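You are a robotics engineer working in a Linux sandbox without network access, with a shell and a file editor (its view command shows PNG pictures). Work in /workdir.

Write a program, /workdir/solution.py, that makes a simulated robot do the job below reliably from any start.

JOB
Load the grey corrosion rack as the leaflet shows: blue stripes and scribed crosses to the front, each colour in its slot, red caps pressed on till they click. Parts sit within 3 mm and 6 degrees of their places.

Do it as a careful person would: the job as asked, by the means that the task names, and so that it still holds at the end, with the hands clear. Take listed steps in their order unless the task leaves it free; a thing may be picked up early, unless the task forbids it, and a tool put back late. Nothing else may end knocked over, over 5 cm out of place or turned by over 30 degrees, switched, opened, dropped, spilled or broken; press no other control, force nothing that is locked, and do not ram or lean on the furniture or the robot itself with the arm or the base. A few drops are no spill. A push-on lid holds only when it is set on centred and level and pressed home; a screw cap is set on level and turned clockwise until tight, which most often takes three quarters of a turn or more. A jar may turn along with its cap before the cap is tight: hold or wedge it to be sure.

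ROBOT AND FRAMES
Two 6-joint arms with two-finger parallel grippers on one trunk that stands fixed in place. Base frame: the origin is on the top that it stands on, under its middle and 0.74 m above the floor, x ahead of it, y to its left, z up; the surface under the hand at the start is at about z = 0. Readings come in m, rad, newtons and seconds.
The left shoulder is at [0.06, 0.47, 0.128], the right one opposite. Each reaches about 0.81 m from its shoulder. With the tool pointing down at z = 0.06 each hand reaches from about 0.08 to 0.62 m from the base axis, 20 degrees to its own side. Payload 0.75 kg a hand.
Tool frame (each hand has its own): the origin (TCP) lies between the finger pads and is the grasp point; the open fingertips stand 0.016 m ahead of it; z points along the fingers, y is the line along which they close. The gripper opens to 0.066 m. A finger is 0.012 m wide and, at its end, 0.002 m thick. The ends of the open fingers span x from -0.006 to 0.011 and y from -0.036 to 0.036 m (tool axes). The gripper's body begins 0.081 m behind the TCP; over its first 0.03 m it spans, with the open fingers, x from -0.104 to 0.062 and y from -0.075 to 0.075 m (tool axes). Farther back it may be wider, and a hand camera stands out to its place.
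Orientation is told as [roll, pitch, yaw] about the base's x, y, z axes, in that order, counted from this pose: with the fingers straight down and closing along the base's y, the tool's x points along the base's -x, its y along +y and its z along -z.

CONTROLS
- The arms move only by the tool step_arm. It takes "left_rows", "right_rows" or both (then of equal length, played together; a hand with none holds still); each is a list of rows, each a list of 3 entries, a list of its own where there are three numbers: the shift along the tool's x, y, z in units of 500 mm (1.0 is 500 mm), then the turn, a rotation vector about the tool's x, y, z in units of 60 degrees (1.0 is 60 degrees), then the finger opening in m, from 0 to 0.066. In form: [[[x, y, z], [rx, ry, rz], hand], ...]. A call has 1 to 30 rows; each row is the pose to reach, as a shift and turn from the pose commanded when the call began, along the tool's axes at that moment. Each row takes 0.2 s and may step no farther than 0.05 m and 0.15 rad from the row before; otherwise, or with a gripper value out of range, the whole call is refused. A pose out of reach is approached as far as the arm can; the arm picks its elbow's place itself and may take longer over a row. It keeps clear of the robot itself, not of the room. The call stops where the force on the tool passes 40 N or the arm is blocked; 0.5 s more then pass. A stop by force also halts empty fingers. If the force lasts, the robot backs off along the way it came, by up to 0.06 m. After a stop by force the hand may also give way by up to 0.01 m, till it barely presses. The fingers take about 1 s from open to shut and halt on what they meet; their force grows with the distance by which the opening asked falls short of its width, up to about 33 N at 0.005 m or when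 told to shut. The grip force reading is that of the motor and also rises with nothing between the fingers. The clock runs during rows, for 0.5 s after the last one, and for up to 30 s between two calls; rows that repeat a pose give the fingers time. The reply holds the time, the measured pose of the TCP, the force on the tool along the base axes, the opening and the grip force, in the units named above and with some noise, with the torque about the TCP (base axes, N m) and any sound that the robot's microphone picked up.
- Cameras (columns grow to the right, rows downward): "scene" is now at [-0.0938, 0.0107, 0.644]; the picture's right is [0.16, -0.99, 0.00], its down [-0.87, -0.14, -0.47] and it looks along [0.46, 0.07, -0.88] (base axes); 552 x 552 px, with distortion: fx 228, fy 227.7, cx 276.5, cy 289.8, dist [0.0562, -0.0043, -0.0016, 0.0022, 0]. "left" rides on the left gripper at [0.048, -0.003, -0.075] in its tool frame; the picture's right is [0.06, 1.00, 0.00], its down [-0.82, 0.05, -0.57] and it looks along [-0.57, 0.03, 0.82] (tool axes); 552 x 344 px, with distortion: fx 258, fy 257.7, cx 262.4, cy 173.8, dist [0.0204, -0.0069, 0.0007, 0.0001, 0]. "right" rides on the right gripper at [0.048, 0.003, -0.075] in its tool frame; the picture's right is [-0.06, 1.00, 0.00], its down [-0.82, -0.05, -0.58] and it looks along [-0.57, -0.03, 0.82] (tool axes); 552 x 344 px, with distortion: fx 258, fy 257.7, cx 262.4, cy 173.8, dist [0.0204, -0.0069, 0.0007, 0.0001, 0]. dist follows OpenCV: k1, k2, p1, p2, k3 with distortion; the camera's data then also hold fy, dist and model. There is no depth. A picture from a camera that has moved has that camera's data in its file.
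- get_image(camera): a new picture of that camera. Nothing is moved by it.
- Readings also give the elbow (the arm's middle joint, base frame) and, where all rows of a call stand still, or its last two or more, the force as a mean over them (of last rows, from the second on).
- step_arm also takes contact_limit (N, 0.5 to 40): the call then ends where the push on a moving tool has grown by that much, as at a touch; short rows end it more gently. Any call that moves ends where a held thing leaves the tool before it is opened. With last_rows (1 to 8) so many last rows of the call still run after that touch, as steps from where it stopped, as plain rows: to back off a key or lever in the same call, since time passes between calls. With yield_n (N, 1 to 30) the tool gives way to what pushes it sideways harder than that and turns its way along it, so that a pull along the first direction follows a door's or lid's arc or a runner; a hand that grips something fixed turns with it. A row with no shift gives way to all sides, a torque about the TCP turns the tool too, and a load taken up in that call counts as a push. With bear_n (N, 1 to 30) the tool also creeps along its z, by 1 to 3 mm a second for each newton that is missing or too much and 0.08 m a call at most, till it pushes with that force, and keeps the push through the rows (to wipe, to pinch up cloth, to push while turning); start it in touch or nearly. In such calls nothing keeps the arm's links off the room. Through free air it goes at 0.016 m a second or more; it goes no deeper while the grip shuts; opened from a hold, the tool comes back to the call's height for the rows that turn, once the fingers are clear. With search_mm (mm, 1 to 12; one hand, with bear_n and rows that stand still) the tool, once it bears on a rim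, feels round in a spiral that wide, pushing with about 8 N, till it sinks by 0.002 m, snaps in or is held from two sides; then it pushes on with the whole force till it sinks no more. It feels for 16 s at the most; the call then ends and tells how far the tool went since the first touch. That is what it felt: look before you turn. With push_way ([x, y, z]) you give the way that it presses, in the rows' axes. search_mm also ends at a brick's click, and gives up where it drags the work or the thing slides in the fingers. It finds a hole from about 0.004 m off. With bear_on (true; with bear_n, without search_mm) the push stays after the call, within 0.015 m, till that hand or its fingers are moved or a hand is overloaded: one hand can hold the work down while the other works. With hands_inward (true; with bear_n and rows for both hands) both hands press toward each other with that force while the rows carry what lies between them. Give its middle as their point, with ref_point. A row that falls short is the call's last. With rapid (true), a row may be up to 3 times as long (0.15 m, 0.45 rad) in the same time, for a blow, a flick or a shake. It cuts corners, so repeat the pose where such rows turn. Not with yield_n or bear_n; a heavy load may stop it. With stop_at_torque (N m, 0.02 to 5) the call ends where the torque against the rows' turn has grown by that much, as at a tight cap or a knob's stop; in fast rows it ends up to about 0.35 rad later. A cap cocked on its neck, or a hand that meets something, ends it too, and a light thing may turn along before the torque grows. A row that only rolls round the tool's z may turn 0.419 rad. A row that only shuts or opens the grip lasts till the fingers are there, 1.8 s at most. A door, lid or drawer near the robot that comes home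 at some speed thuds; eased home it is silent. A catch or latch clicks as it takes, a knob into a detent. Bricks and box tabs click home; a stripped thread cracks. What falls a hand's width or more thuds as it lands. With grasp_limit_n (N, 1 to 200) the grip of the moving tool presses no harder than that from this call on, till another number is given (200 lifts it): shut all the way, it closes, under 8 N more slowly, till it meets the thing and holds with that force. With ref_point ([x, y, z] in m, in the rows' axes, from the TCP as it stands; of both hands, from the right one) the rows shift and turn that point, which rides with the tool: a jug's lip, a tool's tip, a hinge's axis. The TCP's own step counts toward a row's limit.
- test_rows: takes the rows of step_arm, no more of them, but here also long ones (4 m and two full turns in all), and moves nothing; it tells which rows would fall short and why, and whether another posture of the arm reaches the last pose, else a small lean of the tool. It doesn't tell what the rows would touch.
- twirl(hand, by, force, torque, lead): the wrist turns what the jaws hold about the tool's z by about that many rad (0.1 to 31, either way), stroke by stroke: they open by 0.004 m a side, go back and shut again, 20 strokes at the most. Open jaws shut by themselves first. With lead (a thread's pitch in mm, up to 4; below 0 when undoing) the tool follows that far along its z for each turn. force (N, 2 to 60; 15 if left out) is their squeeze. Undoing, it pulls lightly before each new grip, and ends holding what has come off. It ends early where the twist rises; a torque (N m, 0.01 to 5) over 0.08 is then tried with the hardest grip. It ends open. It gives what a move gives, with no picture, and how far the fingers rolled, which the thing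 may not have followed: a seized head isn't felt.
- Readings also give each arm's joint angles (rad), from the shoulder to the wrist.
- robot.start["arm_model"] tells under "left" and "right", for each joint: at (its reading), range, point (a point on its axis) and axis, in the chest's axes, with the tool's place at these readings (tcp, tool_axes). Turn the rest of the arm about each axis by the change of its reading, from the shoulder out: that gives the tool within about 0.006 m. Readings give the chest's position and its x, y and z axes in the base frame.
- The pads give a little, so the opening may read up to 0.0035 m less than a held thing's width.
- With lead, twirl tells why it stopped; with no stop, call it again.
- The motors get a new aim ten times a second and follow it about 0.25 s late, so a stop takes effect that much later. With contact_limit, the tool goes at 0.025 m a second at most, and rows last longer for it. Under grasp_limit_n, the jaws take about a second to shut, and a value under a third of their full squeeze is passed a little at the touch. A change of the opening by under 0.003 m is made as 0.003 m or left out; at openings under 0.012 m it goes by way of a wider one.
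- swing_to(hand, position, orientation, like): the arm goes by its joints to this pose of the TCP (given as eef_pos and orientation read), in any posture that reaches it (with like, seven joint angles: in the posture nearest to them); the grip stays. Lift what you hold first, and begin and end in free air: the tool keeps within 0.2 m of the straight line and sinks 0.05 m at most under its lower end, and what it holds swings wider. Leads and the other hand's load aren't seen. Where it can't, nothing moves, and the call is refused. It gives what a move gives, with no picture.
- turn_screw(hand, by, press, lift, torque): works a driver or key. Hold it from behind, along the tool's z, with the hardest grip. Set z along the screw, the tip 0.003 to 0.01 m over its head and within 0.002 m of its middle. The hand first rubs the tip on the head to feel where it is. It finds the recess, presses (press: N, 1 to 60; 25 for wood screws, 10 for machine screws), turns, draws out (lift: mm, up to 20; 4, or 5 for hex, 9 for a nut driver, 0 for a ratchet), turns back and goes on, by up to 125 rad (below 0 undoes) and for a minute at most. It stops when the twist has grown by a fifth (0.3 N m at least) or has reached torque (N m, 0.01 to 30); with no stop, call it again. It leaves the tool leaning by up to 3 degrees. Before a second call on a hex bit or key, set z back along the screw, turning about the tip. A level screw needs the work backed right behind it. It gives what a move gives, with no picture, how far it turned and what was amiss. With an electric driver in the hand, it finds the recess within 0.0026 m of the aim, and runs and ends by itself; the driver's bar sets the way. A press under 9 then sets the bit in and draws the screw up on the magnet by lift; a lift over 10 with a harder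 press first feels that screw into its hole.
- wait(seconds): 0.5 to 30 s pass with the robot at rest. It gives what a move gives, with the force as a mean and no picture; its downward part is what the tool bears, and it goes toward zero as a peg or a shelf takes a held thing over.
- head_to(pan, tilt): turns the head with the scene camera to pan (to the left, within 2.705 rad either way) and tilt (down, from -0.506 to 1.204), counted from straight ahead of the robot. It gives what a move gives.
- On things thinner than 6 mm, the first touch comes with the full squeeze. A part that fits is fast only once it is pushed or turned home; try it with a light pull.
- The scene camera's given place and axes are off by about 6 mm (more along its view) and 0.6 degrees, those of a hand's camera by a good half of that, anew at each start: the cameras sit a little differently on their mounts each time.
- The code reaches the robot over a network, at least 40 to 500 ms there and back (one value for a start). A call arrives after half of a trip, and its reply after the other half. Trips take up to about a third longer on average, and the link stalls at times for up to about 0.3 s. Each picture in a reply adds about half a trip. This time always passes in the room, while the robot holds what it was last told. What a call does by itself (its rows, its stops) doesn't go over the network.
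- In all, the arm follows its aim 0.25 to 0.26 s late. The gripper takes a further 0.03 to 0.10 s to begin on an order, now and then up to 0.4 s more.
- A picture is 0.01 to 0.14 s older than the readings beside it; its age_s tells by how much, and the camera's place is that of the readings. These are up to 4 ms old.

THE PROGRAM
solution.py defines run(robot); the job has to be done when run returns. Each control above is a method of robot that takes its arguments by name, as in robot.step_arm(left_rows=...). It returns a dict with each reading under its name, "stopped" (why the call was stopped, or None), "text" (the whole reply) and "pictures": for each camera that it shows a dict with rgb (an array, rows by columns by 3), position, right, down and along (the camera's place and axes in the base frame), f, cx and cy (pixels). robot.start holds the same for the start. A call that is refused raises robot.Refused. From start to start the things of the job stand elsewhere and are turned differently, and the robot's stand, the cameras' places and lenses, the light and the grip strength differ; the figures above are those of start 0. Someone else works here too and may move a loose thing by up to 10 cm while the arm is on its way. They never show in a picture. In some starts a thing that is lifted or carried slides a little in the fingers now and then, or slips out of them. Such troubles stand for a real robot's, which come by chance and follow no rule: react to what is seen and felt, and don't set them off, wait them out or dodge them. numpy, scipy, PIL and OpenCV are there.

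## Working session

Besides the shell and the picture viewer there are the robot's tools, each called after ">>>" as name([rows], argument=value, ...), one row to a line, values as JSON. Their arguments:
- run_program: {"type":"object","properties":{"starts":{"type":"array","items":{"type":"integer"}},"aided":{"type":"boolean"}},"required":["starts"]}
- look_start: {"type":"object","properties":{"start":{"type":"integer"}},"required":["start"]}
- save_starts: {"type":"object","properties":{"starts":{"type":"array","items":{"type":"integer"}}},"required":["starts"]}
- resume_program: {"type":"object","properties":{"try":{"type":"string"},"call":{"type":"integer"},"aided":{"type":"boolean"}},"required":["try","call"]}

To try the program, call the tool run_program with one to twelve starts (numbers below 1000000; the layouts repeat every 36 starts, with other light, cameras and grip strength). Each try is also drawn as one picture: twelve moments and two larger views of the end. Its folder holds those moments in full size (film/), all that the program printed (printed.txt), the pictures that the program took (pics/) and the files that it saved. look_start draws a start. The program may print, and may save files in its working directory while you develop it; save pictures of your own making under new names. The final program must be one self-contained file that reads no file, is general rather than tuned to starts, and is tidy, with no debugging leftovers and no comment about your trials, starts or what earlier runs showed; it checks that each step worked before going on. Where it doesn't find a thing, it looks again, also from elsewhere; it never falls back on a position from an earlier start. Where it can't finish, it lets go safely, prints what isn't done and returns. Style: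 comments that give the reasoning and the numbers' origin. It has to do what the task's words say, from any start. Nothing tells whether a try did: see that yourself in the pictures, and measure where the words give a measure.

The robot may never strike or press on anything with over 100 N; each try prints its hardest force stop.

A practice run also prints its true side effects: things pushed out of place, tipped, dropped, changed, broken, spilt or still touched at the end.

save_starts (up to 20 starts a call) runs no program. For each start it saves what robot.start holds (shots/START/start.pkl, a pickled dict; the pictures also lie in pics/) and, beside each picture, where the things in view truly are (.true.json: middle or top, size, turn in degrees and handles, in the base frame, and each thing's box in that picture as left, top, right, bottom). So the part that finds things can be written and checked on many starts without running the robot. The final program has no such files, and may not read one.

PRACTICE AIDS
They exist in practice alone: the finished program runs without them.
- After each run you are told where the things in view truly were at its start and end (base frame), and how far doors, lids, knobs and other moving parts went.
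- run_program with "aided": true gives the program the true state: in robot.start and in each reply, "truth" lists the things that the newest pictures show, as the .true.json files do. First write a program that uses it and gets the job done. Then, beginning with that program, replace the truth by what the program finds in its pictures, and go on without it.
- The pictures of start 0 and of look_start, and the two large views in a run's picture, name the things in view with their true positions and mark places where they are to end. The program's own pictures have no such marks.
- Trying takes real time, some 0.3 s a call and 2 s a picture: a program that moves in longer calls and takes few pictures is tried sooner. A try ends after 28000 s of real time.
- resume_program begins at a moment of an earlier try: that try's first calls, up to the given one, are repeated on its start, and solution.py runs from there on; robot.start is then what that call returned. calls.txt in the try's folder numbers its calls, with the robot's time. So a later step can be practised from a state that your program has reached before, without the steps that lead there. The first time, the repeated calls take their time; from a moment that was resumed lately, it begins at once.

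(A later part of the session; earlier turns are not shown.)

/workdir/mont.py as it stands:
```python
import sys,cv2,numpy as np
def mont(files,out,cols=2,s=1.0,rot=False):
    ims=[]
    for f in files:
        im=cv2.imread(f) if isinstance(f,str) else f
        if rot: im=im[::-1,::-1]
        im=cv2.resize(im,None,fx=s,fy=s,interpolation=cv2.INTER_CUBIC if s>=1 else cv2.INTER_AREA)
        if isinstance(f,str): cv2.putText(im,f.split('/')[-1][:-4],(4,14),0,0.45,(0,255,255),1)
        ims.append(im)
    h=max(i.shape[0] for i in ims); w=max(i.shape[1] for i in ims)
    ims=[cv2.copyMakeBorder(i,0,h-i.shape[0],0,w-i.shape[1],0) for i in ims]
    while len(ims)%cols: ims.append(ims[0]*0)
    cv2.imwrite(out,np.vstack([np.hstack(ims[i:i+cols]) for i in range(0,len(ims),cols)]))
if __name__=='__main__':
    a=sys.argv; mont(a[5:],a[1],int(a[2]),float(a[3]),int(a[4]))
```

```bash
cd /workdir && cat src/p3_things.py src/p4_vision.py
```

```text
from p2_arm import *


# ----------------------------------------------------------------------------------------------
# Models of the things. All sizes were measured in close-up pictures and are written in mm.
# A thing's frame: z up from its foot, x to its rear, y to its left.
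# ----------------------------------------------------------------------------------------------

class Shape:
    """Boxes and upright cones, with points sampled along the edges that show in a picture."""

    def __init__(self, step=3):
        self.step = step
        self.points, self.tangents = np.zeros((0, 3)), np.zeros((0, 3))
        self.boxes, self.cones = [], []

    def _add(self, points, tangents):
        self.points = np.vstack([self.points, points * MM])
        self.tangents = np.vstack([self.tangents, tangents])
        return self

    def line(self, a, b):
        a, b = np.array(a, float), np.array(b, float)
        n = max(1, round(np.linalg.norm(b - a) / self.step))
        return self._add(a + (np.arange(n)[:, None] + 0.5) / n * (b - a), [unit(b - a)] * n)

    def rectangle(self, x0, x1, y0, y1, z):
        corners = [(x0, y0, z), (x1, y0, z), (x1, y1, z), (x0, y1, z)]
        for k in range(4):
            self.line(corners[k - 1], corners[k])
        return self

    def ring(self, x, y, z, r):
        a = np.linspace(0, 2 * np.pi, int(np.clip(2.5 * r, 10, 48)), endpoint=False)
        c, s = np.cos(a), np.sin(a)
        return self._add(np.c_[x + r * c, y + r * s, z + 0 * a], np.c_[-s, c, 0 * a])

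    def box(self, x0, x1, y0, y1, z0, z1, edges=True):
        self.boxes.append(np.array([[x0, y0, z0], [x1, y1, z1]]) * MM)
        if edges:
            self.rectangle(x0, x1, y0, y1, z0).rectangle(x0, x1, y0, y1, z1)
            for x in (x0, x1):
                for y in (y0, y1):
                    self.line((x, y, z0), (x, y, z1))
        return self

    def cone(self, x, y, z0, r0, z1, r1=None):
        self.cones.append(np.array([x, y, z0, r0, z1, r0 if r1 is None else r1]) * MM)
        return self

    def socket(self, x, y, z0, z1, outer, inner):
        self.cone(x, y, z0, outer, z1).ring(x, y, z0, outer)
        return self.ring(x, y, z1, outer).ring(x, y, z1, inner)

    def finish(self):
        """Work out the corner points of each solid, and a ball round them all."""
        a = np.linspace(0, 2 * np.pi, 16, endpoint=False)
        self.hulls = [np.array(np.meshgrid(*box.T)).reshape(3, -1).T for box in self.boxes]
        for x, y, z0, r0, z1, r1 in self.cones:
            self.hulls.append(np.vstack([np.c_[x + r * np.cos(a), y + r * np.sin(a), z + 0 * a]
                                         for r, z in ((r0, z0), (r1, z1))]))
        self.corners = np.vstack(self.hulls)
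        self.middle = (self.corners.min(0) + self.corners.max(0)) / 2
        self.radius = np.linalg.norm(self.corners - self.middle, axis=1).max()
        return self

    def edges(self, eye):
        """The fixed edges and the cones' outlines as seen from eye."""
        points, tangents = [self.points], [self.tangents]
        for x, y, z0, r0, z1, r1 in self.cones:
            way = eye[:2] - (x, y)
            cosine = (r0 + (r1 - r0) * (eye[2] - z0) / (z1 - z0)) / (np.hypot(*way) + 1e-9)
            n = round((z1 - z0) / (3 * MM))
            if abs(cosine) < 1 and n > 0:
                for a in np.arctan2(way[1], way[0]) + np.arccos(cosine) * np.array([1, -1]):
                    low = np.array([x + r0 * np.cos(a), y + r0 * np.sin(a), z0])
                    high = np.array([x + r1 * np.cos(a), y + r1 * np.sin(a), z1])
                    points.append(low + (np.arange(n)[:, None] + 0.5) / n * (high - low))
                    tangents.append([unit(high - low)] * n)
        return np.vstack(points), np.vstack(tangents)

    def hides(self, points, eye, skin=0.3 * MM):
        """Which points lie behind a solid. The skin lets a solid's own edges show."""
        ray = eye - points
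        ray[np.abs(ray) < 1e-9] = 1e-9
        hidden = np.zeros(len(points), bool)
        for low, high in self.boxes:
            a, b = (low + skin - points) / ray, (high - skin - points) / ray
            hidden |= np.minimum(a, b).max(1).clip(0) < np.maximum(a, b).min(1).clip(None, 1)
        for x, y, z0, r0, z1, r1 in self.cones:
            a, b = (z0 + skin - points[:, 2]) / ray[:, 2], (z1 - skin - points[:, 2]) / ray[:, 2]
            t0, t1 = np.minimum(a, b).clip(0), np.maximum(a, b).clip(None, 1)
            slope, off = (r1 - r0) / (z1 - z0), points[:, :2] - (x, y)
            r, dr = r0 - skin + slope * (points[:, 2] - z0), slope * ray[:, 2]
            A, B = (ray[:, :2] ** 2).sum(1) - dr * dr, (off * ray[:, :2]).sum(1) - r * dr
            t = np.array([t0, t1, np.clip(-B / (A + 1e-15), t0, t1)])
            hidden |= (t0 < t1) & (((A * t + 2 * B) * t).min(0) + (off ** 2).sum(1) < r * r)
        return hidden

    def distance(self, points):
        """Distance of each point from the nearest solid, below 0 inside."""
        beyond = [np.maximum(low - points, points - high) for low, high in self.boxes]
        for x, y, z0, r0, z1, r1 in self.cones:
            z, slope = points[:, 2], (r1 - r0) / (z1 - z0)
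            out = np.hypot(points[:, 0] - x, points[:, 1] - y) - r0 - slope * (z.clip(z0, z1) - z0)
            beyond.append(np.stack([out / np.hypot(1, slope), z0 - z, z - z1], 1))
        beyond = np.array(beyond)
        return (np.sqrt((beyond.clip(0) ** 2).sum(2)) + beyond.max(2).clip(None, 0)).min(0)


RACK_TOP, TRAY_TOP = 23, 10
ROD_SEATS = [(70.2, 35), (70.2, -35)]
TUBE_SEATS = [(70.2, 112), (70.2, -112)]
REAR_BAR_X, FRONT_BAR_X, PEG_Y = -5.8, -71.8, 127
SLOT_Y = [90, 30, -30, -90]                                    # from the left, on bars and stand
TRAY_TUBES = [(82, 48), (82, -48)]
TRAY_RODS = [(-80, -25), (-80, -74.5)]
STAND_ROWS = [32, -32]


def rack_shape():
    shape = Shape(5).box(-104.8, 104.8, -155, 155, 0, RACK_TOP - 1, edges=False)
    shape.rectangle(-104.8, 104.8, -155, 155, RACK_TOP - 0.8)       # middle of the 2 mm chamfer
    for x in (REAR_BAR_X, FRONT_BAR_X):
        for y in (PEG_Y, -PEG_Y):
            shape.cone(x, y, RACK_TOP, 4, 48.8).cone(x, y, 48.8, 4, 51.8, 2.7)
            shape.ring(x, y, RACK_TOP + 0.3, 4).ring(x, y, 51.8, 2.7)
    for x, y in ROD_SEATS:
        shape.socket(x, y, RACK_TOP + 0.3, 48.7, 11.35, 6.4)
    for x, y in TUBE_SEATS:
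        shape.socket(x, y, RACK_TOP + 0.3, 50.8, 17.2, 12.4)
    return shape


def tray_shape():
    shape = Shape(5).box(-114, 114, -99, 99, 0, TRAY_TOP, edges=False)
    shape.rectangle(-114, 114, -99, 99, TRAY_TOP)
    for x, y in TRAY_TUBES:
        shape.socket(x, y, TRAY_TOP, 24.6, 18, 14)
    for x, y in TRAY_RODS:
        shape.socket(x, y, TRAY_TOP, 27.4, 11.5, 8.2)
    for y in (48, -48):
        shape.socket(0, y, TRAY_TOP, 35, 10, 5.2)
    return shape


def stand_shape():
    shape = Shape(6).box(-50, 50, -124, 124, 0, 8)
    for x in STAND_ROWS:
        shape.box(x - 15.5, x + 15.5, -124, 124, 8, 30)
    return shape


def bar_shape():
    shape = Shape(4).box(-14.6, 15.4, -138, 138, 0, 22, edges=False)
    shape.rectangle(-14.6, 15.4, -138, 138, 22).ring(0, PEG_Y, 22, 4.5).ring(0, -PEG_Y, 22, 4.5)
    for y in SLOT_Y:
        shape.rectangle(-0.6, 5.0, y - 26, y + 26, 22)
    return shape


def panel_shape():
    return Shape().box(-1, 1, -25, 25, 0, 75)


def rod_shape():
    shape = Shape().cone(0, 0, 0, 5, 1.2, 6).cone(0, 0, 1.2, 6, 81).cone(0, 0, 81, 4, 94)
    return shape.ring(0, 0, 0.6, 5.6).ring(0, 0, 80.5, 6).ring(0, 0, 81, 4).ring(0, 0, 93.6, 3.7)


def cap_shape():
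    shape = Shape().cone(0, 0, 0, 7.4, 16.5).cone(0, 0, 16.5, 7.4, 20, 4.8)
    return shape.ring(0, 0, 0, 7.4).ring(0, 0, 0, 4.6).ring(0, 0, 16.5, 7.4).ring(0, 0, 20, 4.8)


def tube_shape():
    shape = Shape().cone(0, 0, 0, 11, 1.2, 12).cone(0, 0, 1.2, 12, 100)
    return shape.ring(0, 0, 0.6, 11.6).ring(0, 0, 100, 12).ring(0, 0, 100, 9.6)


def funnel_shape():
    shape = Shape().cone(0, 0, 0, 4, 30).cone(0, 0, 30, 4, 62, 27).cone(0, 0, 62, 27, 72)
    return shape.ring(0, 0, 0, 4).ring(0, 0, 62, 27).ring(0, 0, 72, 27).ring(0, 0, 72, 25)


def leaflet_shape():
    return Shape(10).box(0, 8, -208, 208, 0, 315, edges=False).line((0, -208, 0), (0, 208, 0)) \
        .line((0, -208, 0), (0, -208, 315)).line((0, 208, 0), (0, 208, 315)) \
        .line((0, -208, 315), (0, 208, 315))


STANDING = np.eye(4)


def lying(tilt, height):
    """Resting pose of a thing that has fallen over towards +x; its foot is at that height."""
    return pose(rot_y(tilt * DEG), (0, 0, height * MM))


class Kind:
    def __init__(self, name, shape, colour, rests=(STANDING,), turned=False, swivel=180):
        self.name, self.shape, self.colour = name, shape.finish(), colour
        self.rests = rests          # the poses in which it can rest on a flat top
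        self.turned = turned        # the same all round its z axis
        self.swivel = swivel        # how far it may be turned from facing the robot, degrees


RACK = Kind("rack", rack_shape(), "grey", swivel=45)
TRAY = Kind("tray", tray_shape(), "cream", swivel=80)
STAND = Kind("stand", stand_shape(), "wood or panel", swivel=80)
LEAFLET = Kind("leaflet", leaflet_shape(), "white", [lying(30, 7)], swivel=45)
BAR = Kind("bar", bar_shape(), "white")
ROD = Kind("rod", rod_shape(), None, [STANDING, lying(90, 6)], turned=True)
CAP = Kind("cap", cap_shape(), "red", [STANDING, lying(90, 7.4)], turned=True)
TUBE = Kind("tube", tube_shape(), None, [STANDING, lying(90, 12)], turned=True)
FUNNEL = Kind("funnel", funnel_shape(), "orange", [STANDING, lying(69.6, 3.75)], turned=True)
PANEL = Kind("panel", panel_shape(), "panel", [lying(90, 1), lying(-90, 1)])


class Thing:
    """A thing rests on the table, or on its carrier, with which it then moves."""

    def __init__(self, kind, T, carrier=None, colour=None):
        self.kind, self.shape, self.colour = kind, kind.shape, colour or kind.colour
        self.carrier, self.local = carrier, T
        self.seat = None

    @property
    def T(self):
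        return self.local if self.carrier is None else self.carrier.T @ self.local

    @T.setter
    def T(self, T):
        self.local = T if self.carrier is None else inv(self.carrier.T) @ T

    @property
    def middle(self):
        return apply(self.T, self.shape.middle)

    def put(self, T, carrier=None, seat=None):
        self.carrier, self.seat = carrier, seat
        self.T = T

    def __str__(self):
        return f"{self.colour} panel" if self.kind is PANEL else self.kind.name
from p3_things import *


# ----------------------------------------------------------------------------------------------
# Pictures: colours, and fitting the models' edges to them
# ----------------------------------------------------------------------------------------------

PANEL_COLOURS = ("red", "yellow", "green", "black")
# Cross-sections of a finger in the tool frame, mm: z, x from, x to, inner and outer face
# (counted from the pad). Measured by looking at one hand with the other's camera.
FINGER = np.array([(16, -1.5, 8.5, 0, 2), (0, -7, 13, 0, 8.5), (-20, -16, 16.5, 2.5, 20),
                   (-42, -26, 27, 4, 25), (-55, -25, 24, 4, 25), (-72, -18, 18, 4, 25)]) * MM


def ramp(x, low, high):
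    return np.clip((x - low) / (high - low), 0, 1)


class View:
    def __init__(self, picture):
        self.height, self.width = picture["rgb"].shape[:2]
        self.focal = np.array([picture["f"], picture.get("fy", picture["f"])])
        self.centre = np.array([picture["cx"], picture["cy"]])
        self.distortion = np.array(picture.get("dist", np.zeros(5)), float)
        U, _, V = np.linalg.svd(np.c_[picture["right"], picture["down"], picture["along"]])
        self.T = pose(U @ V, picture["position"])
        self.rgb = cv2.GaussianBlur(picture["rgb"].astype(np.float32), (0, 0), 0.7)
        self.dx = cv2.Sobel(self.rgb, -1, 1, 0, scale=1 / 8)
        self.dy = cv2.Sobel(self.rgb, -1, 0, 1, scale=1 / 8)
        self.free = np.ones((self.height, self.width), bool)
        self.colours = {}

    @property
    def eye(self):
        return self.T[:3, 3]

    def pixels(self, points):
        """Pixels of points given in the camera's frame."""
        x, y = np.clip(points[:, :2] / points[:, 2:].clip(1e-3), -2, 2).T
        k1, k2, p1, p2, k3 = self.distortion
        r = x * x + y * y
        gain = 1 + r * (k1 + r * (k2 + r * k3))
        return np.stack([x * gain + 2 * p1 * x * y + p2 * (r + 2 * x * x),
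                         y * gain + 2 * p2 * x * y + p1 * (r + 2 * y * y)], 1) * self.focal + self.centre

    def project(self, points):
        return self.pixels(apply(inv(self.T), np.reshape(points, (-1, 3))))

    def rays(self, uv):
        K = np.array([[self.focal[0], 0, self.centre[0]], [0, self.focal[1], self.centre[1]], UP])
        xy = cv2.undistortPoints(np.array(uv, float).reshape(-1, 1, 2), K, self.distortion)[:, 0]
        return np.c_[xy, np.ones(len(xy))] @ self.T[:3, :3].T

    def on_level(self, uv, z):
        """Where the pixels' rays meet the level z."""
        rays = self.rays(uv)
        return self.eye + rays * (z - self.eye[2]) / rays[:, 2:].clip(None, -1e-3)

    def lookup(self, image, uv):
        u, v = np.round(uv[..., 0]).astype(int), np.round(uv[..., 1]).astype(int)
        return image[v.clip(0, self.height - 1), u.clip(0, self.width - 1)]

    def sees(self, uv, border=2):
        inside = (uv >= border) & (uv < (self.width - 1 - border, self.height - 1 - border))
        return inside.all(-1) & self.lookup(self.free, uv)

    def paint(self, hulls, grow=0):
        """Mask of the convex bodies with these corner points."""
        mask = np.zeros((self.height, self.width), np.uint8)
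        for corners in hulls:
            points = apply(inv(self.T), corners)
            if points[:, 2].max() > 0.01:
                outline = cv2.convexHull(np.round(self.pixels(points) * 8).astype(np.int32))
                cv2.fillConvexPoly(mask, outline, 1, shift=3)
        if grow:
            mask = cv2.dilate(mask, cv2.getStructuringElement(cv2.MORPH_ELLIPSE, (2 * grow + 1,) * 2))
        return mask > 0

    def covered_by(self, things, grow=0):
        return self.paint([apply(t.T, hull) for t in things for hull in t.shape.hulls], grow)

    def mask_fingers(self, tcp, gap, grow):
        hulls = []
        for side in (1, -1):
            sections = [[(x, side * (gap / 2 + y), s[0]) for x in s[1:3] for y in s[3:5]]
                        for s in FINGER]
            hulls += [apply(tcp, a + b) for a, b in zip(sections, sections[1:])]
        self.free = ~self.paint(hulls, grow)

    def set_colours(self, table):
        """Colours are judged as ratios to the table's, which takes out cast and exposure.
        The bounds lie between the clusters that the things' pixels form in these ratios."""
        r, g, b = np.moveaxis(np.log((self.rgb + 4) / (table + 4)), -1, 0).astype(np.float32)
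        u, v, light = r - g, g - b, np.log((self.rgb.sum(-1) + 12) / (table.sum() + 12))
        c = self.colours
        c["red"] = ramp(u, 0.25, 0.65) * ramp(0.45 * u - v, -0.1, 0.05)
        c["orange"] = ramp(u - 0.2 * v, 0.27, 0.4) * ramp(v - 0.45 * u, 0, 0.15) * ramp(u + v, 0.7, 1.1)
        c["yellow"] = ramp(v, 0.5, 0.9) * ramp(-u, -0.5, -0.38)
        c["green"] = ramp(-u, 0.15, 0.45) * ramp(v, 0, 0.15)
        c["blue"] = ramp(-v, 0.22, 0.4)
        c["black"] = ramp(-light, 0.8, 1.2) * ramp(-np.hypot(u, v), -0.35, -0.2)
        c["grey"] = ramp(-v, 0.025, 0.07) * ramp(-light, 0.08, 0.25) * ramp(light, -1.5, -1.2)
        c["cream"] = ramp(u + v, 0.06, 0.12) * ramp(-u - v, -0.4, -0.3) * ramp(light, -0.3, -0.1)
        c["white"] = ramp(light, -0.1, 0.4)
        c["bright"] = ramp(light, 0.12, 0.28)
        c["panel"] = np.max([c[name] for name in PANEL_COLOURS], 0)
        c["wood or panel"] = np.maximum(c["panel"], ramp(u + v, 0.2, 0.4) * ramp(-light, 0.2, 0.5))

    def edges_of(self, thing, others):
        """The thing's edge points that show: in the base frame, as pixels, and their normals."""
        T = thing.T
        points, tangents = thing.shape.edges(apply(inv(T), self.eye))
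        points, tangents = apply(T, points), tangents @ T[:3, :3].T
        uv = self.project(points)
        shown = self.sees(uv) & ((points - self.eye) @ self.T[:3, 2] > 0.02)
        way = thing.middle - self.eye
        reach = thing.shape.radius / np.linalg.norm(way)
        for other in {thing, *others}:
            to_other = other.middle - self.eye
            if angle(way, to_other) < 1.5 * (reach + other.shape.radius / np.linalg.norm(to_other)):
                back = inv(other.T)
                shown[shown] = ~other.shape.hides(apply(back, points[shown]), apply(back, self.eye))
        along = self.project(points[shown] + tangents[shown] * 1e-4) - uv[shown]
        along /= np.linalg.norm(along, axis=1, keepdims=True) + 1e-12
        return points[shown], uv[shown], along[:, ::-1] * (1, -1)

    def match(self, uv, normals, reach):
        """For each edge point: how far along its normal the picture's edge lies, and a weight."""
        offsets = np.arange(-reach - 1, reach + 1.01, 0.5)
        spots = uv[:, None] + offsets[:, None] * normals[:, None]
        slope = 0
        for k in (-1, 0, 1):
            grid = (spots + k * normals[:, None, ::-1] * (1, -1)).astype(np.float32)
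            for image, n in ((self.dx, normals[:, None, :1]), (self.dy, normals[:, None, 1:])):
                slope = slope + cv2.remap(image, grid, None, cv2.INTER_LINEAR) * n / 3
        slope = np.sqrt((slope ** 2).mean(-1)) * self.sees(spots, 1)
        before, mid, after = slope[:, :-2], slope[:, 1:-1], slope[:, 2:]
        peak = (mid >= before) & (mid > after) & (before > 0) & (after > 0)
        best = (peak * mid / (mid + 6) * np.exp(-(offsets[1:-1] / reach) ** 2)).argmax(1)
        peak, a, b, c = (x[np.arange(len(best)), best] for x in (peak, before, mid, after))
        miss = offsets[best + 1] + 0.25 * (a - c) / np.minimum(a - 2 * b + c, -1e-6)
        # The grain gives slopes of up to about 1.5 grey levels a pixel.
        return miss * peak, peak * (b > 1.5) * b * b / (b * b + 9)

    def evidence(self, colour, blur):
        """Four images for correlation: edge direction (doubled angle) and the colour's slope."""
        if (colour, blur) not in self.colours:
            power = (self.dx ** 2 + self.dy ** 2).mean(-1) + 1e-6
            weight = 1 / ((np.sqrt(power) + 3) * np.sqrt(power))
            layers = [(self.dx ** 2 - self.dy ** 2).mean(-1) * weight,
                      (2 * self.dx * self.dy).mean(-1) * weight]
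            for order in ((1, 0), (0, 1)):
                layers.append(cv2.Sobel(self.colours[colour], cv2.CV_32F, *order, scale=3 / 8)
                              if colour else 0 * weight)
            image = np.dstack(layers).astype(np.float32) * self.free[..., None]
            self.colours[colour, blur] = cv2.GaussianBlur(image, (0, 0), blur) * np.float32(blur ** 0.5)
        return self.colours[colour, blur]

    def best_shift(self, group, others, reach):
        """The shift in the picture that lays the group's edges best on it, and a score."""
        found = [self.edges_of(thing, others) for thing in group]
        uv, normals = np.vstack([f[1] for f in found]), np.vstack([f[2] for f in found])
        if len(uv) < 8:
            return 0.0, np.zeros(2)
        # On the outline, the thing's colour has to grow towards the inside.
        mask = self.covered_by(group).astype(np.float32)
        inward = self.lookup(mask, uv + 2 * normals) - self.lookup(mask, uv - 2 * normals)
        nx, ny = normals.T
        spots = np.round(uv).astype(int)
        low, size = spots.min(0), np.ptp(spots, axis=0) + 1
        kernel = np.zeros((size[1], size[0], 4), np.float32)
        np.add.at(kernel, tuple((spots - low).T[::-1]),
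                  np.c_[nx * nx - ny * ny, 2 * nx * ny, inward * nx, inward * ny] / (len(uv) + 10))
        image = self.evidence(group[0].colour, int(1 + size.max() / 130))
        image = cv2.copyMakeBorder(image, *[reach] * 4, cv2.BORDER_CONSTANT)
        window = image[low[1]:low[1] + size[1] + 2 * reach, low[0]:low[0] + size[0] + 2 * reach]
        _, score, _, spot = cv2.minMaxLoc(cv2.matchTemplate(window, kernel, cv2.TM_CCORR))
        return score, np.array(spot, float) - reach


def search(view, group, others, reach, yaws=(0,)):
    """Slide and turn the group's first thing on its level to where it fits the picture best."""
    thing = group[0]
    start, middle = thing.T, thing.middle
    pixels = int(np.clip(reach * view.focal[0] / np.linalg.norm(middle - view.eye), 3, 120))
    results = []
    for yaw in yaws:
        thing.T = at(*middle, yaw) @ at(*-middle) @ start
        score, shift = view.best_shift(group, others, pixels)
        step = view.on_level(view.project(middle) + shift, middle[2])[0] - middle
        results.append((score, shifted(thing.T, step)))
    score, thing.T = max(results, key=lambda result: result[0])
    return score


def fit(views, group, others, frame, spread, reaches=(4, 3, 2, 1.5, 1.5), expected=None):
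    """Move the group's first thing till the edges lie on those in the pictures (Gauss-Newton,
    with outliers weighted down). It is expected at `expected`, give or take `spread` in the axes
    of `frame`. Returns the share of the edge points that were found, and the information matrix."""
    thing = group[0]
    expected = thing.T if expected is None else expected
    x = difference(frame, thing.T @ inv(expected) @ frame)
    prior = np.diag(1 / np.array(spread) ** 2)
    share, information = 0.0, prior * 0
    for reach in reaches:
        rows, misses, weights = [], [], []
        for view in views:
            for member in group:
                points, uv, normals = view.edges_of(member, others)
                if len(points):
                    miss, weight = view.match(uv, normals, reach)
                    moves = [nudged(frame, step) @ inv(frame) for step in np.eye(6) * 1e-5]
                    rows.append(np.array([((view.project(apply(move, points)) - uv) * normals).sum(1)
                                          for move in moves]).T / 1e-5)
                    misses.append(miss)
                    weights.append(weight)
        if not rows:
            return 0.0, prior * 0
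        J, miss, weight = np.vstack(rows), np.concatenate(misses), np.concatenate(weights)
        step = np.zeros(6)
        for k in range(5):
            scale = max(reach / (2 + k), 0.5)
            # Neighbouring points share their errors, so each counts for less than one.
            w = 0.3 * weight / (1 + ((miss - J @ step) / scale) ** 2) ** 2 / scale ** 2
            information = J.T @ (J * w[:, None])
            step = np.linalg.solve(information + prior, J.T @ (w * miss) - prior @ x)
        x += step
        thing.T = nudged(frame, x) @ inv(frame) @ expected
        share = ((weight > 0.25) & (np.abs(miss - J @ step) < 1)).sum() / (len(miss) + 5)
    return share, information
```

```bash
cd /workdir && cat src/p5_find.py t2.py dv.py ex.py
```

```text
from p4_vision import *


# ----------------------------------------------------------------------------------------------
# Finding things in one picture
# ----------------------------------------------------------------------------------------------

TABLE_LOW, TABLE_HIGH = np.array([-0.1, -0.7]), np.array([0.85, 0.7])     # the part that is searched
ON_LEVEL = (0.02, 0.02, 0.3 * MM, 0.002, 0.002, 0.3)       # free to slide and turn, but resting


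def on_table(points):
    return ((points[..., :2] > TABLE_LOW) & (points[..., :2] < TABLE_HIGH)).all(-1)


def support(things, point):
    """The flat thing under this point (None for the table), and the height of its top."""
    for thing in things:
        top = {RACK: RACK_TOP, TRAY: TRAY_TOP}.get(thing.kind)
        if top and np.all(np.abs(apply(inv(thing.T), point)[:2]) < thing.shape.boxes[0][1, :2]):
            return thing, top * MM
    return None, 0.0


def group_of(thing, things):
    """The stand is known best by the panels in it; anything else by its own edges."""
    return [thing] + [t for t in things if t.carrier is thing and thing.kind is STAND]


def blobs(view, mask, kind):
    """Middles of the patches in the mask that could be a thing of this kind, largest first."""
    joined = cv2.morphologyEx((mask & view.free).astype(np.uint8), cv2.MORPH_CLOSE, np.ones((3, 3)))
    _, _, stats, centres = cv2.connectedComponentsWithStats(joined)
    height = apply(kind.rests[0], kind.shape.middle)[2]
    sides = np.sort(np.ptp(kind.shape.corners, axis=0))
    found = []
    for area, uv in zip(stats[1:, cv2.CC_STAT_AREA], centres[1:]):
        point = view.on_level(uv, height)[0]
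        scale = view.focal[0] / ((point - view.eye) @ view.T[:3, 2])
        if on_table(point) and 0.08 < area / (sides[1] * sides[2] * scale ** 2) < 5:
            found.append((area, tuple(uv)))
    return [np.array(uv) for _, uv in sorted(found, reverse=True)]


def coverage(view, thing, others):
    """How much of the thing's outline in the picture is filled with its colour."""
    if thing.colour is None:
        return 0.5
    points = np.vstack([apply(thing.T, hull.mean(0) + share * (hull - hull.mean(0)))
                        for hull in thing.shape.hulls for share in (0.2, 0.45, 0.7)])
    shown = view.sees(view.project(points))
    for other in others:
        if other is not thing and other is not thing.carrier:
            back = inv(other.T)
            shown &= ~other.shape.hides(apply(back, points), apply(back, view.eye))
    return view.lookup(view.colours[thing.colour], view.project(points))[shown].sum() / (shown.sum() + 1)


def recognise(view, thing, things, uv, reach):
    """Try each way in which the thing can rest near this pixel; keep the best, return its score."""
    kind, group = thing.kind, group_of(thing, things)
    others = [t for t in things if t is not thing]
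    trials = []
    for rest in kind.rests:
        middle = apply(rest, kind.shape.middle)
        carrier, level = support(others, view.on_level(uv, middle[2] + 0.01)[0])
        if kind in (RACK, TRAY, STAND, LEAFLET):
            carrier, level = None, 0.0
        point = view.on_level(uv, middle[2] + level)[0]
        step = 10 if kind.shape.radius > 0.1 else 20
        yaws = np.arange(-kind.swivel, kind.swivel, step) * DEG
        for yaw in [0] if kind.turned and rest is STANDING else yaws:
            thing.put(at(*point, yaw) @ at(*-middle) @ rest, carrier)
            trials.append((search(view, group, others, reach), thing.T, carrier, step * DEG))
    results = []
    for _, T, carrier, step in sorted(trials, key=lambda trial: -trial[0])[:4]:
        thing.put(T, carrier)
        search(view, group, others, reach / 3, np.linspace(-step, step, 5) / 2)
        share = fit([view], group, others, at(*thing.middle), ON_LEVEL)[0]
        results.append((share / 2 + view.best_shift(group, others, 1)[0], thing.T, carrier))
    score, T, carrier = max(results, key=lambda result: result[0])
    thing.put(T, carrier)
    return score


def discover(view, thing, things, mask, tries=3):
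    """Look for the thing at the largest patches of the mask."""
    results = []
    for uv in blobs(view, mask, thing.kind)[:tries]:
        score = recognise(view, thing, things, uv, max(0.6 * thing.shape.radius, 0.012))
        results.append((score, thing.T, thing.carrier))
    if not results:
        return 0.0
    score, T, carrier = max(results, key=lambda result: result[0])
    thing.put(T, carrier)
    return score
from dv import *
ims=[]
for s in map(int,sys.argv[1:]):
    r=pickle.load(open(f'runs/008_start{s}/scene.pkl','rb')); v=View(r['pictures']['scene']); t0=time.time()
    X,Y=np.meshgrid(np.arange(.0,.55,.01),np.arange(-.35,.35,.01)); v.set_colours(np.median(v.lookup(v.rgb,v.project(np.c_[X.ravel(),Y.ravel(),0*X.ravel()])),0))
    v.free=~v.paint([np.array([(x,y,z) for x in (-.2,.17) for y in (s_*.37,s_*.6) for z in (0,.05)]) for s_ in (1,-1)]+[np.array([(x,y,z) for x in (-.1,.1) for y in (-.05,.05) for z in (0,.3)])])
    W=[]; out=[]
    for kind in (RACK,LEAFLET,TRAY,STAND,BAR,BAR,FUNNEL,FUNNEL,CAP,CAP):
        t=Thing(kind,np.eye(4)); ch=[Thing(PANEL,at(x*MM,y*MM,.013),t) for x in STAND_ROWS for y in SLOT_Y] if kind is STAND else []
        col={'white':'bright'}.get(kind.colour,kind.colour)
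        hide=[w for w in W if w.kind in {FUNNEL:(FUNNEL,),CAP:(CAP,FUNNEL,PANEL,LEAFLET)}.get(kind,(w.kind,))]
        m=(v.colours[col]>(.3 if kind is CAP else .5))&~v.covered_by(hide,2)
        sc=discover(v,t,W+ch,m); W+=[t]+ch; out.append(f'{kind.name[:3]} {sc:.2f}')
        if kind is TRAY: W+=[Thing(k,at(x*MM,y*MM,.01),t) for k,P in ((ROD,TRAY_RODS),(TUBE,TRAY_TUBES)) for x,y in P]
    print(s,*out,f'{time.time()-t0:.1f}s'); ims.append(draw(v,W,2,False)[280:720,150:1000])
mont(ims,'v/a.png',3,.65)
import sys; sys.path[:0]=['/workdir','/workdir/src']
from p5_find import *
from mont import mont
import pickle,glob,time
np.set_printoptions(precision=2,suppress=True,linewidth=190)
def draw(v,things,s=2,rot=True,others=None,mask=False):
    im=cv2.resize(v.rgb[...,::-1].clip(0,255).astype(np.uint8),None,fx=s,fy=s,interpolation=cv2.INTER_CUBIC)
    if mask:
        m=cv2.resize(v.free.astype(np.uint8),None,fx=s,fy=s,interpolation=cv2.INTER_NEAREST); im[cv2.morphologyEx(m,cv2.MORPH_GRADIENT,np.ones((2,2)))>0]=(255,0,255)
    for t in things:
        for u in np.round((v.edges_of(t,things if others is None else others)[1]+.5)*s-.5).astype(int): im[u[1]:u[1]+1+(s>2),u[0]:u[0]+1+(s>2)]=(0,255,0)
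    return np.ascontiguousarray(im[::-1,::-1]) if rot else im
A0=pickle.load(open('/workdir/v/a0.pkl','rb'))
def logview(e):
    v=View(e['pic']); h=e['hand']; a=A0[:18] if h=='left' else A0[18:]
    M=inv(forward(h,e['q']))@v.T; v.T=nudged(e['tcp']@M,a[12:18]); v.mask_fingers(e['tcp'],e['gap'],0); return v
import sys; sys.path[:0]=['/workdir','/workdir/src']
from p2_arm import *
import pickle,time
np.set_printoptions(precision=2,suppress=True,linewidth=190)
A0=np.array([[0.0185,-0.0027,0.0017,-0.0505,0.0286,-0.0243],[0.,0.0001,0.0004,-0.0022,-0.003,-0.],[-0.0027,0.0004,-0.0033,0.0002,0.0029,0.0015],[-0.0143,-0.0074,0.0052,0.0388,0.0289,-0.0159],[0.,0.0003,-0.0003,0.0005,-0.0033,-0.],[-0.,-0.0026,0.002,-0.0107,-0.003,-0.0029]])
class X:
    def __init__(s,robot):
        s.robot=robot; s.L=Arm(robot,'left'); s.R=Arm(robot,'right'); s.log=[]
        a=pickle.load(open('/workdir/v/a0.pkl','rb')); s.L.errors[:18]=a[:18]; s.R.errors[:18]=a[18:]
    def swing(s,a,T): a.swing(a.solutions(T)[0]); s.rep(a,T,'swing')
    def rep(s,a,T,tag):
        t=a.tcp; txt=a.reply['text']; snd=[l for l in txt.split('\n') if not l.startswith(('left_','right_','clock','chest','head pan','right joints allow','left joints allow'))]
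        print(f"{tag:10s} t={a.reply['clock']:.1f} err",(t[:3,3]-T[:3,3])*1e3,vector_of(t[:3,:3]@T[:3,:3].T)*1e3,'F',a.force,f'gap {a.gap*1e3:.1f} sq {a.squeeze:.1f}',a.reply['stopped'] or '',*snd)
    def line(s,a,T,tag='line',**k): a.line(T,**k); s.rep(a,T,tag)
    def pic(s,a,tag):
        p=s.robot.get_image(camera=a.hand)['pictures'][a.hand]; s.log.append(dict(tag=tag,pic=p,q=a.q,tcp=a.tcp,hand=a.hand,gap=a.gap)); pickle.dump(s.log,open('log.pkl','wb'))
    def settle(s,a,T,pt,tag='settle',tol=.6):
        for i in range(5):
            a.line(T,point=pt); e=apply(a.tcp,pt)-apply(T,pt)
            if np.hypot(*e[:2])<tol*MM and abs(e[2])<2*MM: break
        s.rep(a,T,tag+str(i))
    def pick(s,a,O,G,w,force,lift=.1,tag=''):
        a.swing(a.solutions(shifted(G,UP*.12))[0]); a.fingers(min(.066,w+.02)); a.line(shifted(G,UP*.04)); s.settle(a,G,np.zeros(3)); s.pic(a,tag+'at')
        a.fingers(0,rows=6,grasp_limit_n=force); s.rep(a,G,'shut'); rel=inv(a.tcp)@O; rel[1,3]-=(inv(G)@O)[1,3]*0+rel[1,3]-(inv(G)@O)[1,3]
        a.line(shifted(G,UP*.03)); a.line(shifted(G,UP*lift),step=.03); s.pic(a,tag+'held'); return rel
```

```bash
cd /workdir && cat src/p1_geometry.py src/p2_arm.py; cat solution.py; cat shw.py mont.py; ls; ls runs; ls runs/013_start0
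```

```text
import cv2
import numpy as np
from scipy.spatial.transform import Rotation

MM = 0.001
DEG = np.pi / 180
UP = np.array([0.0, 0.0, 1.0])


class Trouble(Exception):
    """A step did not come out as intended; whoever catches this decides what to try next."""


# ----------------------------------------------------------------------------------------------
# Poses (4 x 4 matrices)
# ----------------------------------------------------------------------------------------------

def rot_x(a):
    c, s = np.cos(a), np.sin(a)
    return np.array([[1, 0, 0], [0, c, -s], [0, s, c]])


def rot_y(a):
    c, s = np.cos(a), np.sin(a)
    return np.array([[c, 0, s], [0, 1, 0], [-s, 0, c]])


def rot_z(a):
    c, s = np.cos(a), np.sin(a)
    return np.array([[c, -s, 0], [s, c, 0], [0, 0, 1]])


def rot_of(vector):
    return cv2.Rodrigues(np.array(vector, float))[0]


def vector_of(R):
    return Rotation.from_matrix(R).as_rotvec()


def pose(R=np.eye(3), p=(0, 0, 0)):
    T = np.eye(4)
    T[:3, :3], T[:3, 3] = R, p
    return T


def at(x=0.0, y=0.0, z=0.0, yaw=0.0):
    return pose(rot_z(yaw), (x, y, z))


def inv(T):
    return pose(T[:3, :3].T, -T[:3, :3].T @ T[:3, 3])


def apply(T, points):
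    return np.asarray(points) @ T[:3, :3].T + T[:3, 3]


def shifted(T, step):
    """T moved by a step that is given in the base frame."""
    return pose(T[:3, :3], T[:3, 3] + step)


def nudged(T, x):
    """T moved by x = (shift, rotation vector), both in T's own axes."""
    return T @ pose(rot_of(x[3:6]), x[:3])


def difference(A, B):
    """The x for which nudged(A, x) is B."""
    E = inv(A) @ B
    return np.r_[E[:3, 3], vector_of(E[:3, :3])]


def yaw_of(T):
    return np.arctan2(-T[0, 1], T[1, 1])


def unit(v):
    return np.asarray(v) / (np.linalg.norm(v) + 1e-12)


def angle(u, v):
    return np.arccos(np.clip(unit(u) @ unit(v), -1, 1))


# ----------------------------------------------------------------------------------------------
# The arms' kinematics. Lengths and ranges are those of robot.start["arm_model"]. Of the seven
# joint readings the third never moves; the signs below make both arms follow the same formulas.
# ----------------------------------------------------------------------------------------------

SIDE = {"left": 1, "right": -1}
JOINT_SIGN = {"left": np.array([-1, 1, 1, -1, 1, -1]), "right": np.ones(6)}
JOINT_LOW = np.array([-3.054, -1.815, 0.035, -3.054, -1.833, -3.054])
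JOINT_HIGH = np.array([3.054, 1.222, 3.107, 3.054, 2.199, 3.054])
UPPER_ARM = np.array([0.06, 0.0, 0.3])
FOREARM, WRIST_TO_TCP = 0.3, 0.1998
FINGERS_DOWN = np.diag([-1.0, 1.0, -1.0])


def shoulder(hand):
    return np.array([0.06, 0.47 * SIDE[hand], 0.128])


def chain(hand, q):
    """The TCP's pose, and a point and the axis of each joint."""
    base = shoulder(hand)
    R1 = rot_z(q[0])
    R2 = R1 @ rot_y(q[1])
    R3 = R2 @ rot_y(q[2])
    R5 = R3 @ rot_z(q[3]) @ rot_y(q[4])
    elbow = base + R2 @ UPPER_ARM
    wrist = elbow + R3[:, 2] * FOREARM
    tcp = pose(R5 @ rot_z(q[5]), wrist + R5[:, 2] * WRIST_TO_TCP)
    return (tcp, np.array([base, base, elbow, wrist, wrist, wrist]),
            np.array([UP, R2[:, 1], R3[:, 1], R3[:, 2], R5[:, 1], R5[:, 2]]))


def forward(hand, q):
    return chain(hand, q)[0]


def jacobian(hand, q):
    tcp, points, axes = chain(hand, q)
    return np.vstack([np.cross(axes, tcp[:3, 3] - points).T, axes.T])


def postures(hand, T):
    """The two elbow-up joint sets (wrist bent either way) that reach T, limits not checked."""
    wrist = T[:3, 3] - T[:3, 2] * WRIST_TO_TCP - shoulder(hand)
    out, upper = np.hypot(wrist[0], wrist[1]), np.linalg.norm(UPPER_ARM)
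    cosine = (wrist @ wrist - upper ** 2 - FOREARM ** 2) / (2 * upper * FOREARM)
    if abs(cosine) > 1:
        return []
    bend, crank = np.arccos(cosine), np.arctan2(UPPER_ARM[0], UPPER_ARM[2])
    q1 = np.arctan2(wrist[1], wrist[0])
    q2 = (np.arctan2(out, wrist[2]) - crank
          - np.arctan2(FOREARM * np.sin(bend), upper + FOREARM * cosine))
    M = (rot_z(q1) @ rot_y(q2 + bend + crank)).T @ T[:3, :3]
    return [np.array([q1, q2, bend + crank, np.arctan2(s * M[1, 2], s * M[0, 2]),
                      s * np.arccos(np.clip(M[2, 2], -1, 1)),
                      np.arctan2(s * M[2, 1], -s * M[2, 0])]) for s in (1, -1)]


def tool_pose(p, yaw=0.0, tilt=0.0, spin=0.0):
    """Fingers down, then tilted to point towards the direction yaw, then spun about themselves."""
    return pose(rot_z(yaw) @ rot_y(-tilt) @ FINGERS_DOWN @ rot_z(spin), p)


def gravity_torque(hand, q):
    """Torque of the links' weight on each joint (masses as published for this type of arm)."""
    tcp, points, axes = chain(hand, q)
    base, elbow, wrist = points[0], points[2], points[3]
    links = [(0.79, base + 0.68 * (elbow - base)), (0.32, elbow + 0.35 * (wrist - elbow)),
             (0.41, elbow + 0.84 * (wrist - elbow)), (0.115, wrist + 0.047 * tcp[:3, 2]),
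             (0.85, wrist + 0.125 * tcp[:3, 2] - 0.017 * tcp[:3, 0])]
    torque = np.zeros(6)
    for n, (mass, centre) in enumerate(links, 2):
        arm = centre - points[:n]
        torque[:n] += 9.81 * mass * (arm[:, 0] * axes[:n, 1] - arm[:, 1] * axes[:n, 0])
    return torque
from p1_geometry import *


# ----------------------------------------------------------------------------------------------
# Moving one arm precisely in spite of its soft joints
# ----------------------------------------------------------------------------------------------

# Each joint behaves like a spring with dry friction: it rests below its aim in proportion to the
# gravity torque, and trails it by a fixed band in the direction in which it last turned. The
# figures (rad per N m, rad) come from comparing aims with joint readings; what they miss is
# learnt move by move as the arm's "bias".
SAG = np.array([0, 2.25, 1.7, 0, 4, 0]) * 1e-3
BAND = np.array([2, 4, 6.5, 3, 3.5, 3]) * 1e-3
BAND_PER_TORQUE = np.array([0, 1.1, 0, 0, 0, 0]) * 1e-3
STIFFNESS = np.array([43, 265, 227, 10.45, 37.1, 10.4])       # N m per rad
WIDE_OPEN = 0.066


class Arm:
    def __init__(self, robot, hand):
        self.robot, self.hand = robot, hand
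        # Calibration: joint offsets, joint flex per N m, camera mount error, shift of the base.
        self.errors = np.zeros(21)
        self.read(robot.start)
        self.aim = self.q.copy()
        self.bias = np.zeros(6)
        self.opening = WIDE_OPEN

    def read(self, reply):
        """Take in the readings. The TCP's pose has more digits than the joints, so use both."""
        get = lambda name: np.array(reply[f"{self.hand}_{name}"], float)
        q = get("joint angles")[[0, 1, 3, 4, 5, 6]] * JOINT_SIGN[self.hand]
        R = Rotation.from_euler("xyz", get("orientation")).as_matrix() @ FINGERS_DOWN
        T = forward(self.hand, q)
        weight = 1 / np.repeat([1e-4, 4e-4], 3)
        miss = np.r_[get("eef_pos") - T[:3, 3], vector_of(R @ T[:3, :3].T)] * weight
        J = jacobian(self.hand, q) * weight[:, None]
        self.q = q + np.linalg.solve(J.T @ J + np.eye(6) / 5e-4 ** 2, J.T @ miss)
        self.gap, self.squeeze = float(get("opening")), float(get("grip_force"))
        self.force, self.reply = get("ft_force"), reply

    def true_pose(self, q, errors=None):
        e = self.errors if errors is None else errors
        return shifted(forward(self.hand, q + e[:6] + e[6:12] * gravity_torque(self.hand, q)),
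                       e[18:21])

    @property
    def tcp(self):
        return self.true_pose(self.q)

    def solutions(self, T, margin=0.05):
        """Joint readings at which the TCP truly is at T."""
        e = self.errors
        found = [q - e[:6] for q in postures(self.hand, shifted(T, -e[18:21]))]
        return [q - e[6:12] * gravity_torque(self.hand, q) for q in found
                if np.all(q > JOINT_LOW + margin) and np.all(q < JOINT_HIGH - margin)]

    def solve(self, T, near):
        found = [q for q in self.solutions(T, 0.02) if np.abs(q - near).max() < 1.0]
        if not found:
            raise Trouble(f"the {self.hand} arm cannot reach that far")
        return min(found, key=lambda q: np.abs(q - near).sum())

    def lag(self, q):
        """Where the joints rest relative to their aim, and the friction band round that."""
        torque = gravity_torque(self.hand, q)
        return SAG * torque + self.bias, BAND + BAND_PER_TORQUE * np.abs(torque)

    def send(self, aims, openings=None, **options):
        """One call of step_arm that takes the motors through the given aims."""
        start = forward(self.hand, self.aim)
        openings = [self.opening] * len(aims) if openings is None else openings
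        steps = [difference(start, forward(self.hand, q)) for q in aims]
        rows = [[list(x[:3] / 0.5), list(x[3:] / (60 * DEG)), float(w)]
                for x, w in zip(steps, openings)]
        self.read(self.robot.step_arm(**{self.hand + "_rows": rows}, **options))
        self.aim, self.opening = aims[-1], openings[-1]
        if self.reply["stopped"]:
            self.aim = self.q - self.lag(self.q)[0]

    def follow(self, path, opening=None, press=None, **options):
        """Lead each joint along the path by its friction band. At the end the aims go back to the
        middle of the bands, where the joints do not creep on."""
        start, before, lead, aims = self.q, self.q, np.zeros(6), []
        for q in path:
            sag, band = self.lag(q)
            lead, before = np.clip(lead + (q - before) / 0.0015, -1, 1), q
            aims.append(q - sag + band * lead)
        aims += [aims[-1], aims[-1], path[-1] - sag]
        for k in range(0, len(aims), 30):
            part = aims[k:k + 30]
            self.send(part, None if opening is None else [opening] * len(part), **options)
            if self.reply["stopped"]:
                return

    def line(self, T, step=0.012, point=(0, 0, 0), idle=0.004, **options):
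        """Straight to T, in steps of at most `step` per row that shorten towards the end.
        Shoulder and elbow jump rather than turn by less than `idle` rad; so they then stay as
        they are, and the wrist brings `point` (tool axes) over its place instead."""
        start = self.tcp
        x = difference(start, T)
        rows = int(max(np.linalg.norm(x[:3]) / step, np.linalg.norm(x[3:]) / 0.08) * 1.4) + 1
        poses = [nudged(start, x * (1 - (1 - s) ** 1.4)) for s in np.arange(1, rows + 1) / rows]
        path = [self.q]
        for T in poses:
            path.append(self.solve(T, path[-1]))
        path = np.array(path[1:])
        still = np.abs(path - self.q).max(0) < np.r_[0, 0.003, idle, 0, 0, 0]
        if still.any():
            J = jacobian(self.hand, self.q)
            J[:3] += np.cross(J[3:].T, start[:3, :3] @ point).T
            J /= np.array([0.3 * MM, 0.3 * MM, 2 * MM, 0.01, 0.01, 0.01])[:, None]
            left_out = (path - self.q)[:, still]
            path[:, ~still] += np.linalg.lstsq(J[:, ~still], J[:, still] @ left_out.T, rcond=0.01)[0].T
            path[:, still] -= left_out
        self.follow(path, **options)

    def swing(self, q, opening=None):
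        """Through free air by the joints."""
        sag, band = self.lag(q)
        aim = q - sag + band * np.clip((q - self.q) / 0.01, -1, 1)
        T = forward(self.hand, aim)
        self.read(self.robot.swing_to(
            hand=self.hand, position=list(T[:3, 3]),
            orientation=list(Rotation.from_matrix(T[:3, :3] @ FINGERS_DOWN).as_euler("xyz")),
            like=list(np.insert(aim * JOINT_SIGN[self.hand], 2, 0.0))))
        self.aim = aim

    def fingers(self, opening, rows=3, **options):
        self.send([self.aim] * rows, [opening] * rows, **options)
import sys; sys.path[:0]=['/workdir']
from ex import *
def run(robot):
    x=X(robot); R=x.R; R.opening=.035
    T=R.tcp; R.swing(R.solutions(shifted(T,UP*.05))[0]); R.fingers(0,rows=5,grasp_limit_n=200); x.pic(R,'shut')
    top=np.array([.4242,.0593,.0225+.081+.02]); pt=np.array([0.0025,0,.016])
    D=pose(T[:3,:3],top-T[:3,:3]@pt)
    x.settle(R,shifted(D,UP*.008),pt); x.pic(R,'above')
    for d in (3,0,-3,-6,-9): x.line(R,shifted(D,UP*d*MM),f'z{d}',step=.003,point=pt)
    x.pic(R,'touch'); R.line(shifted(D,UP*.003))
    for n in (5,10,15,20,25,30):
        R.send([R.aim]*10,bear_n=n,push_way=list(R.tcp[:3,:3].T@-UP)); x.rep(R,D,f'bear{n}'); print([k for k in R.reply if not k.startswith(('left','right'))])
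        if n in (15,30): x.pic(R,f'bear{n}')
    R.swing(R.solutions(shifted(T,UP*.04))[0]); R.fingers(.035); R.line(T); x.pic(R,'after')
import pickle,sys,glob,cv2
from mont import mont
def show(tags,d=None,s=1.0,cols=3,crop=None,out='v/a.png'):
    d=d or sorted(glob.glob('runs/*/log.pkl'))[-1]; L=pickle.load(open(d,'rb')); ims=[]
    for t in tags:
        e=L[t] if isinstance(t,int) else [e for e in L if e['tag']==t][0]
        im=e['pic']['rgb'][::-1,::-1,::-1].copy()
        if crop: im=im[crop[1]:crop[3],crop[0]:crop[2]].copy()
        cv2.putText(im,e['tag'],(3,12),0,.4,(0,255,255)); ims.append(im)
    mont(ims,out,cols,s)
if __name__=='__main__': show(sys.argv[3:],s=float(sys.argv[1]),cols=int(sys.argv[2]))
import sys,cv2,numpy as np
def mont(files,out,cols=2,s=1.0,rot=False):
    ims=[]
    for f in files:
        im=cv2.imread(f) if isinstance(f,str) else f
        if rot: im=im[::-1,::-1]
        im=cv2.resize(im,None,fx=s,fy=s,interpolation=cv2.INTER_CUBIC if s>=1 else cv2.INTER_AREA)
        if isinstance(f,str): cv2.putText(im,f.split('/')[-1][:-4],(4,14),0,0.45,(0,255,255),1)
        ims.append(im)
    h=max(i.shape[0] for i in ims); w=max(i.shape[1] for i in ims)
    ims=[cv2.copyMakeBorder(i,0,h-i.shape[0],0,w-i.shape[1],0) for i in ims]
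    while len(ims)%cols: ims.append(ims[0]*0)
    cv2.imwrite(out,np.vstack([np.hstack(ims[i:i+cols]) for i in range(0,len(ims),cols)]))
if __name__=='__main__':
    a=sys.argv; mont(a[5:],a[1],int(a[2]),float(a[3]),int(a[4]))
__pycache__
bundle.py
col.py
crop.py
dv.py
dynplot.py
dynplot2.py
dynplot3.py
e1.py
ex.py
fit10.py
fit2.py
fit3.py
fit4.py
fit5.py
fit6.py
fit7.py
fit8.py
fit9.py
fitrack.py
gb.py
grip.py
kin.py
mont.py
pics
q1.py
runs
shots
shw.py
solution.py
src
start0
t1.py
t2.py
v
vis.py
002_start1
004_start0
005_start0
006_start0
007_start0
008_start0
008_start1
008_start10
008_start11
008_start2
008_start3
008_start4
008_start5
008_start6
008_start7
008_start8
008_start9
009_start0
010_start0
011_start0
012_start0
013_start0
014_start0
calls.txt
film
film.png
log.pkl
pics
printed.txt
solution.py
```

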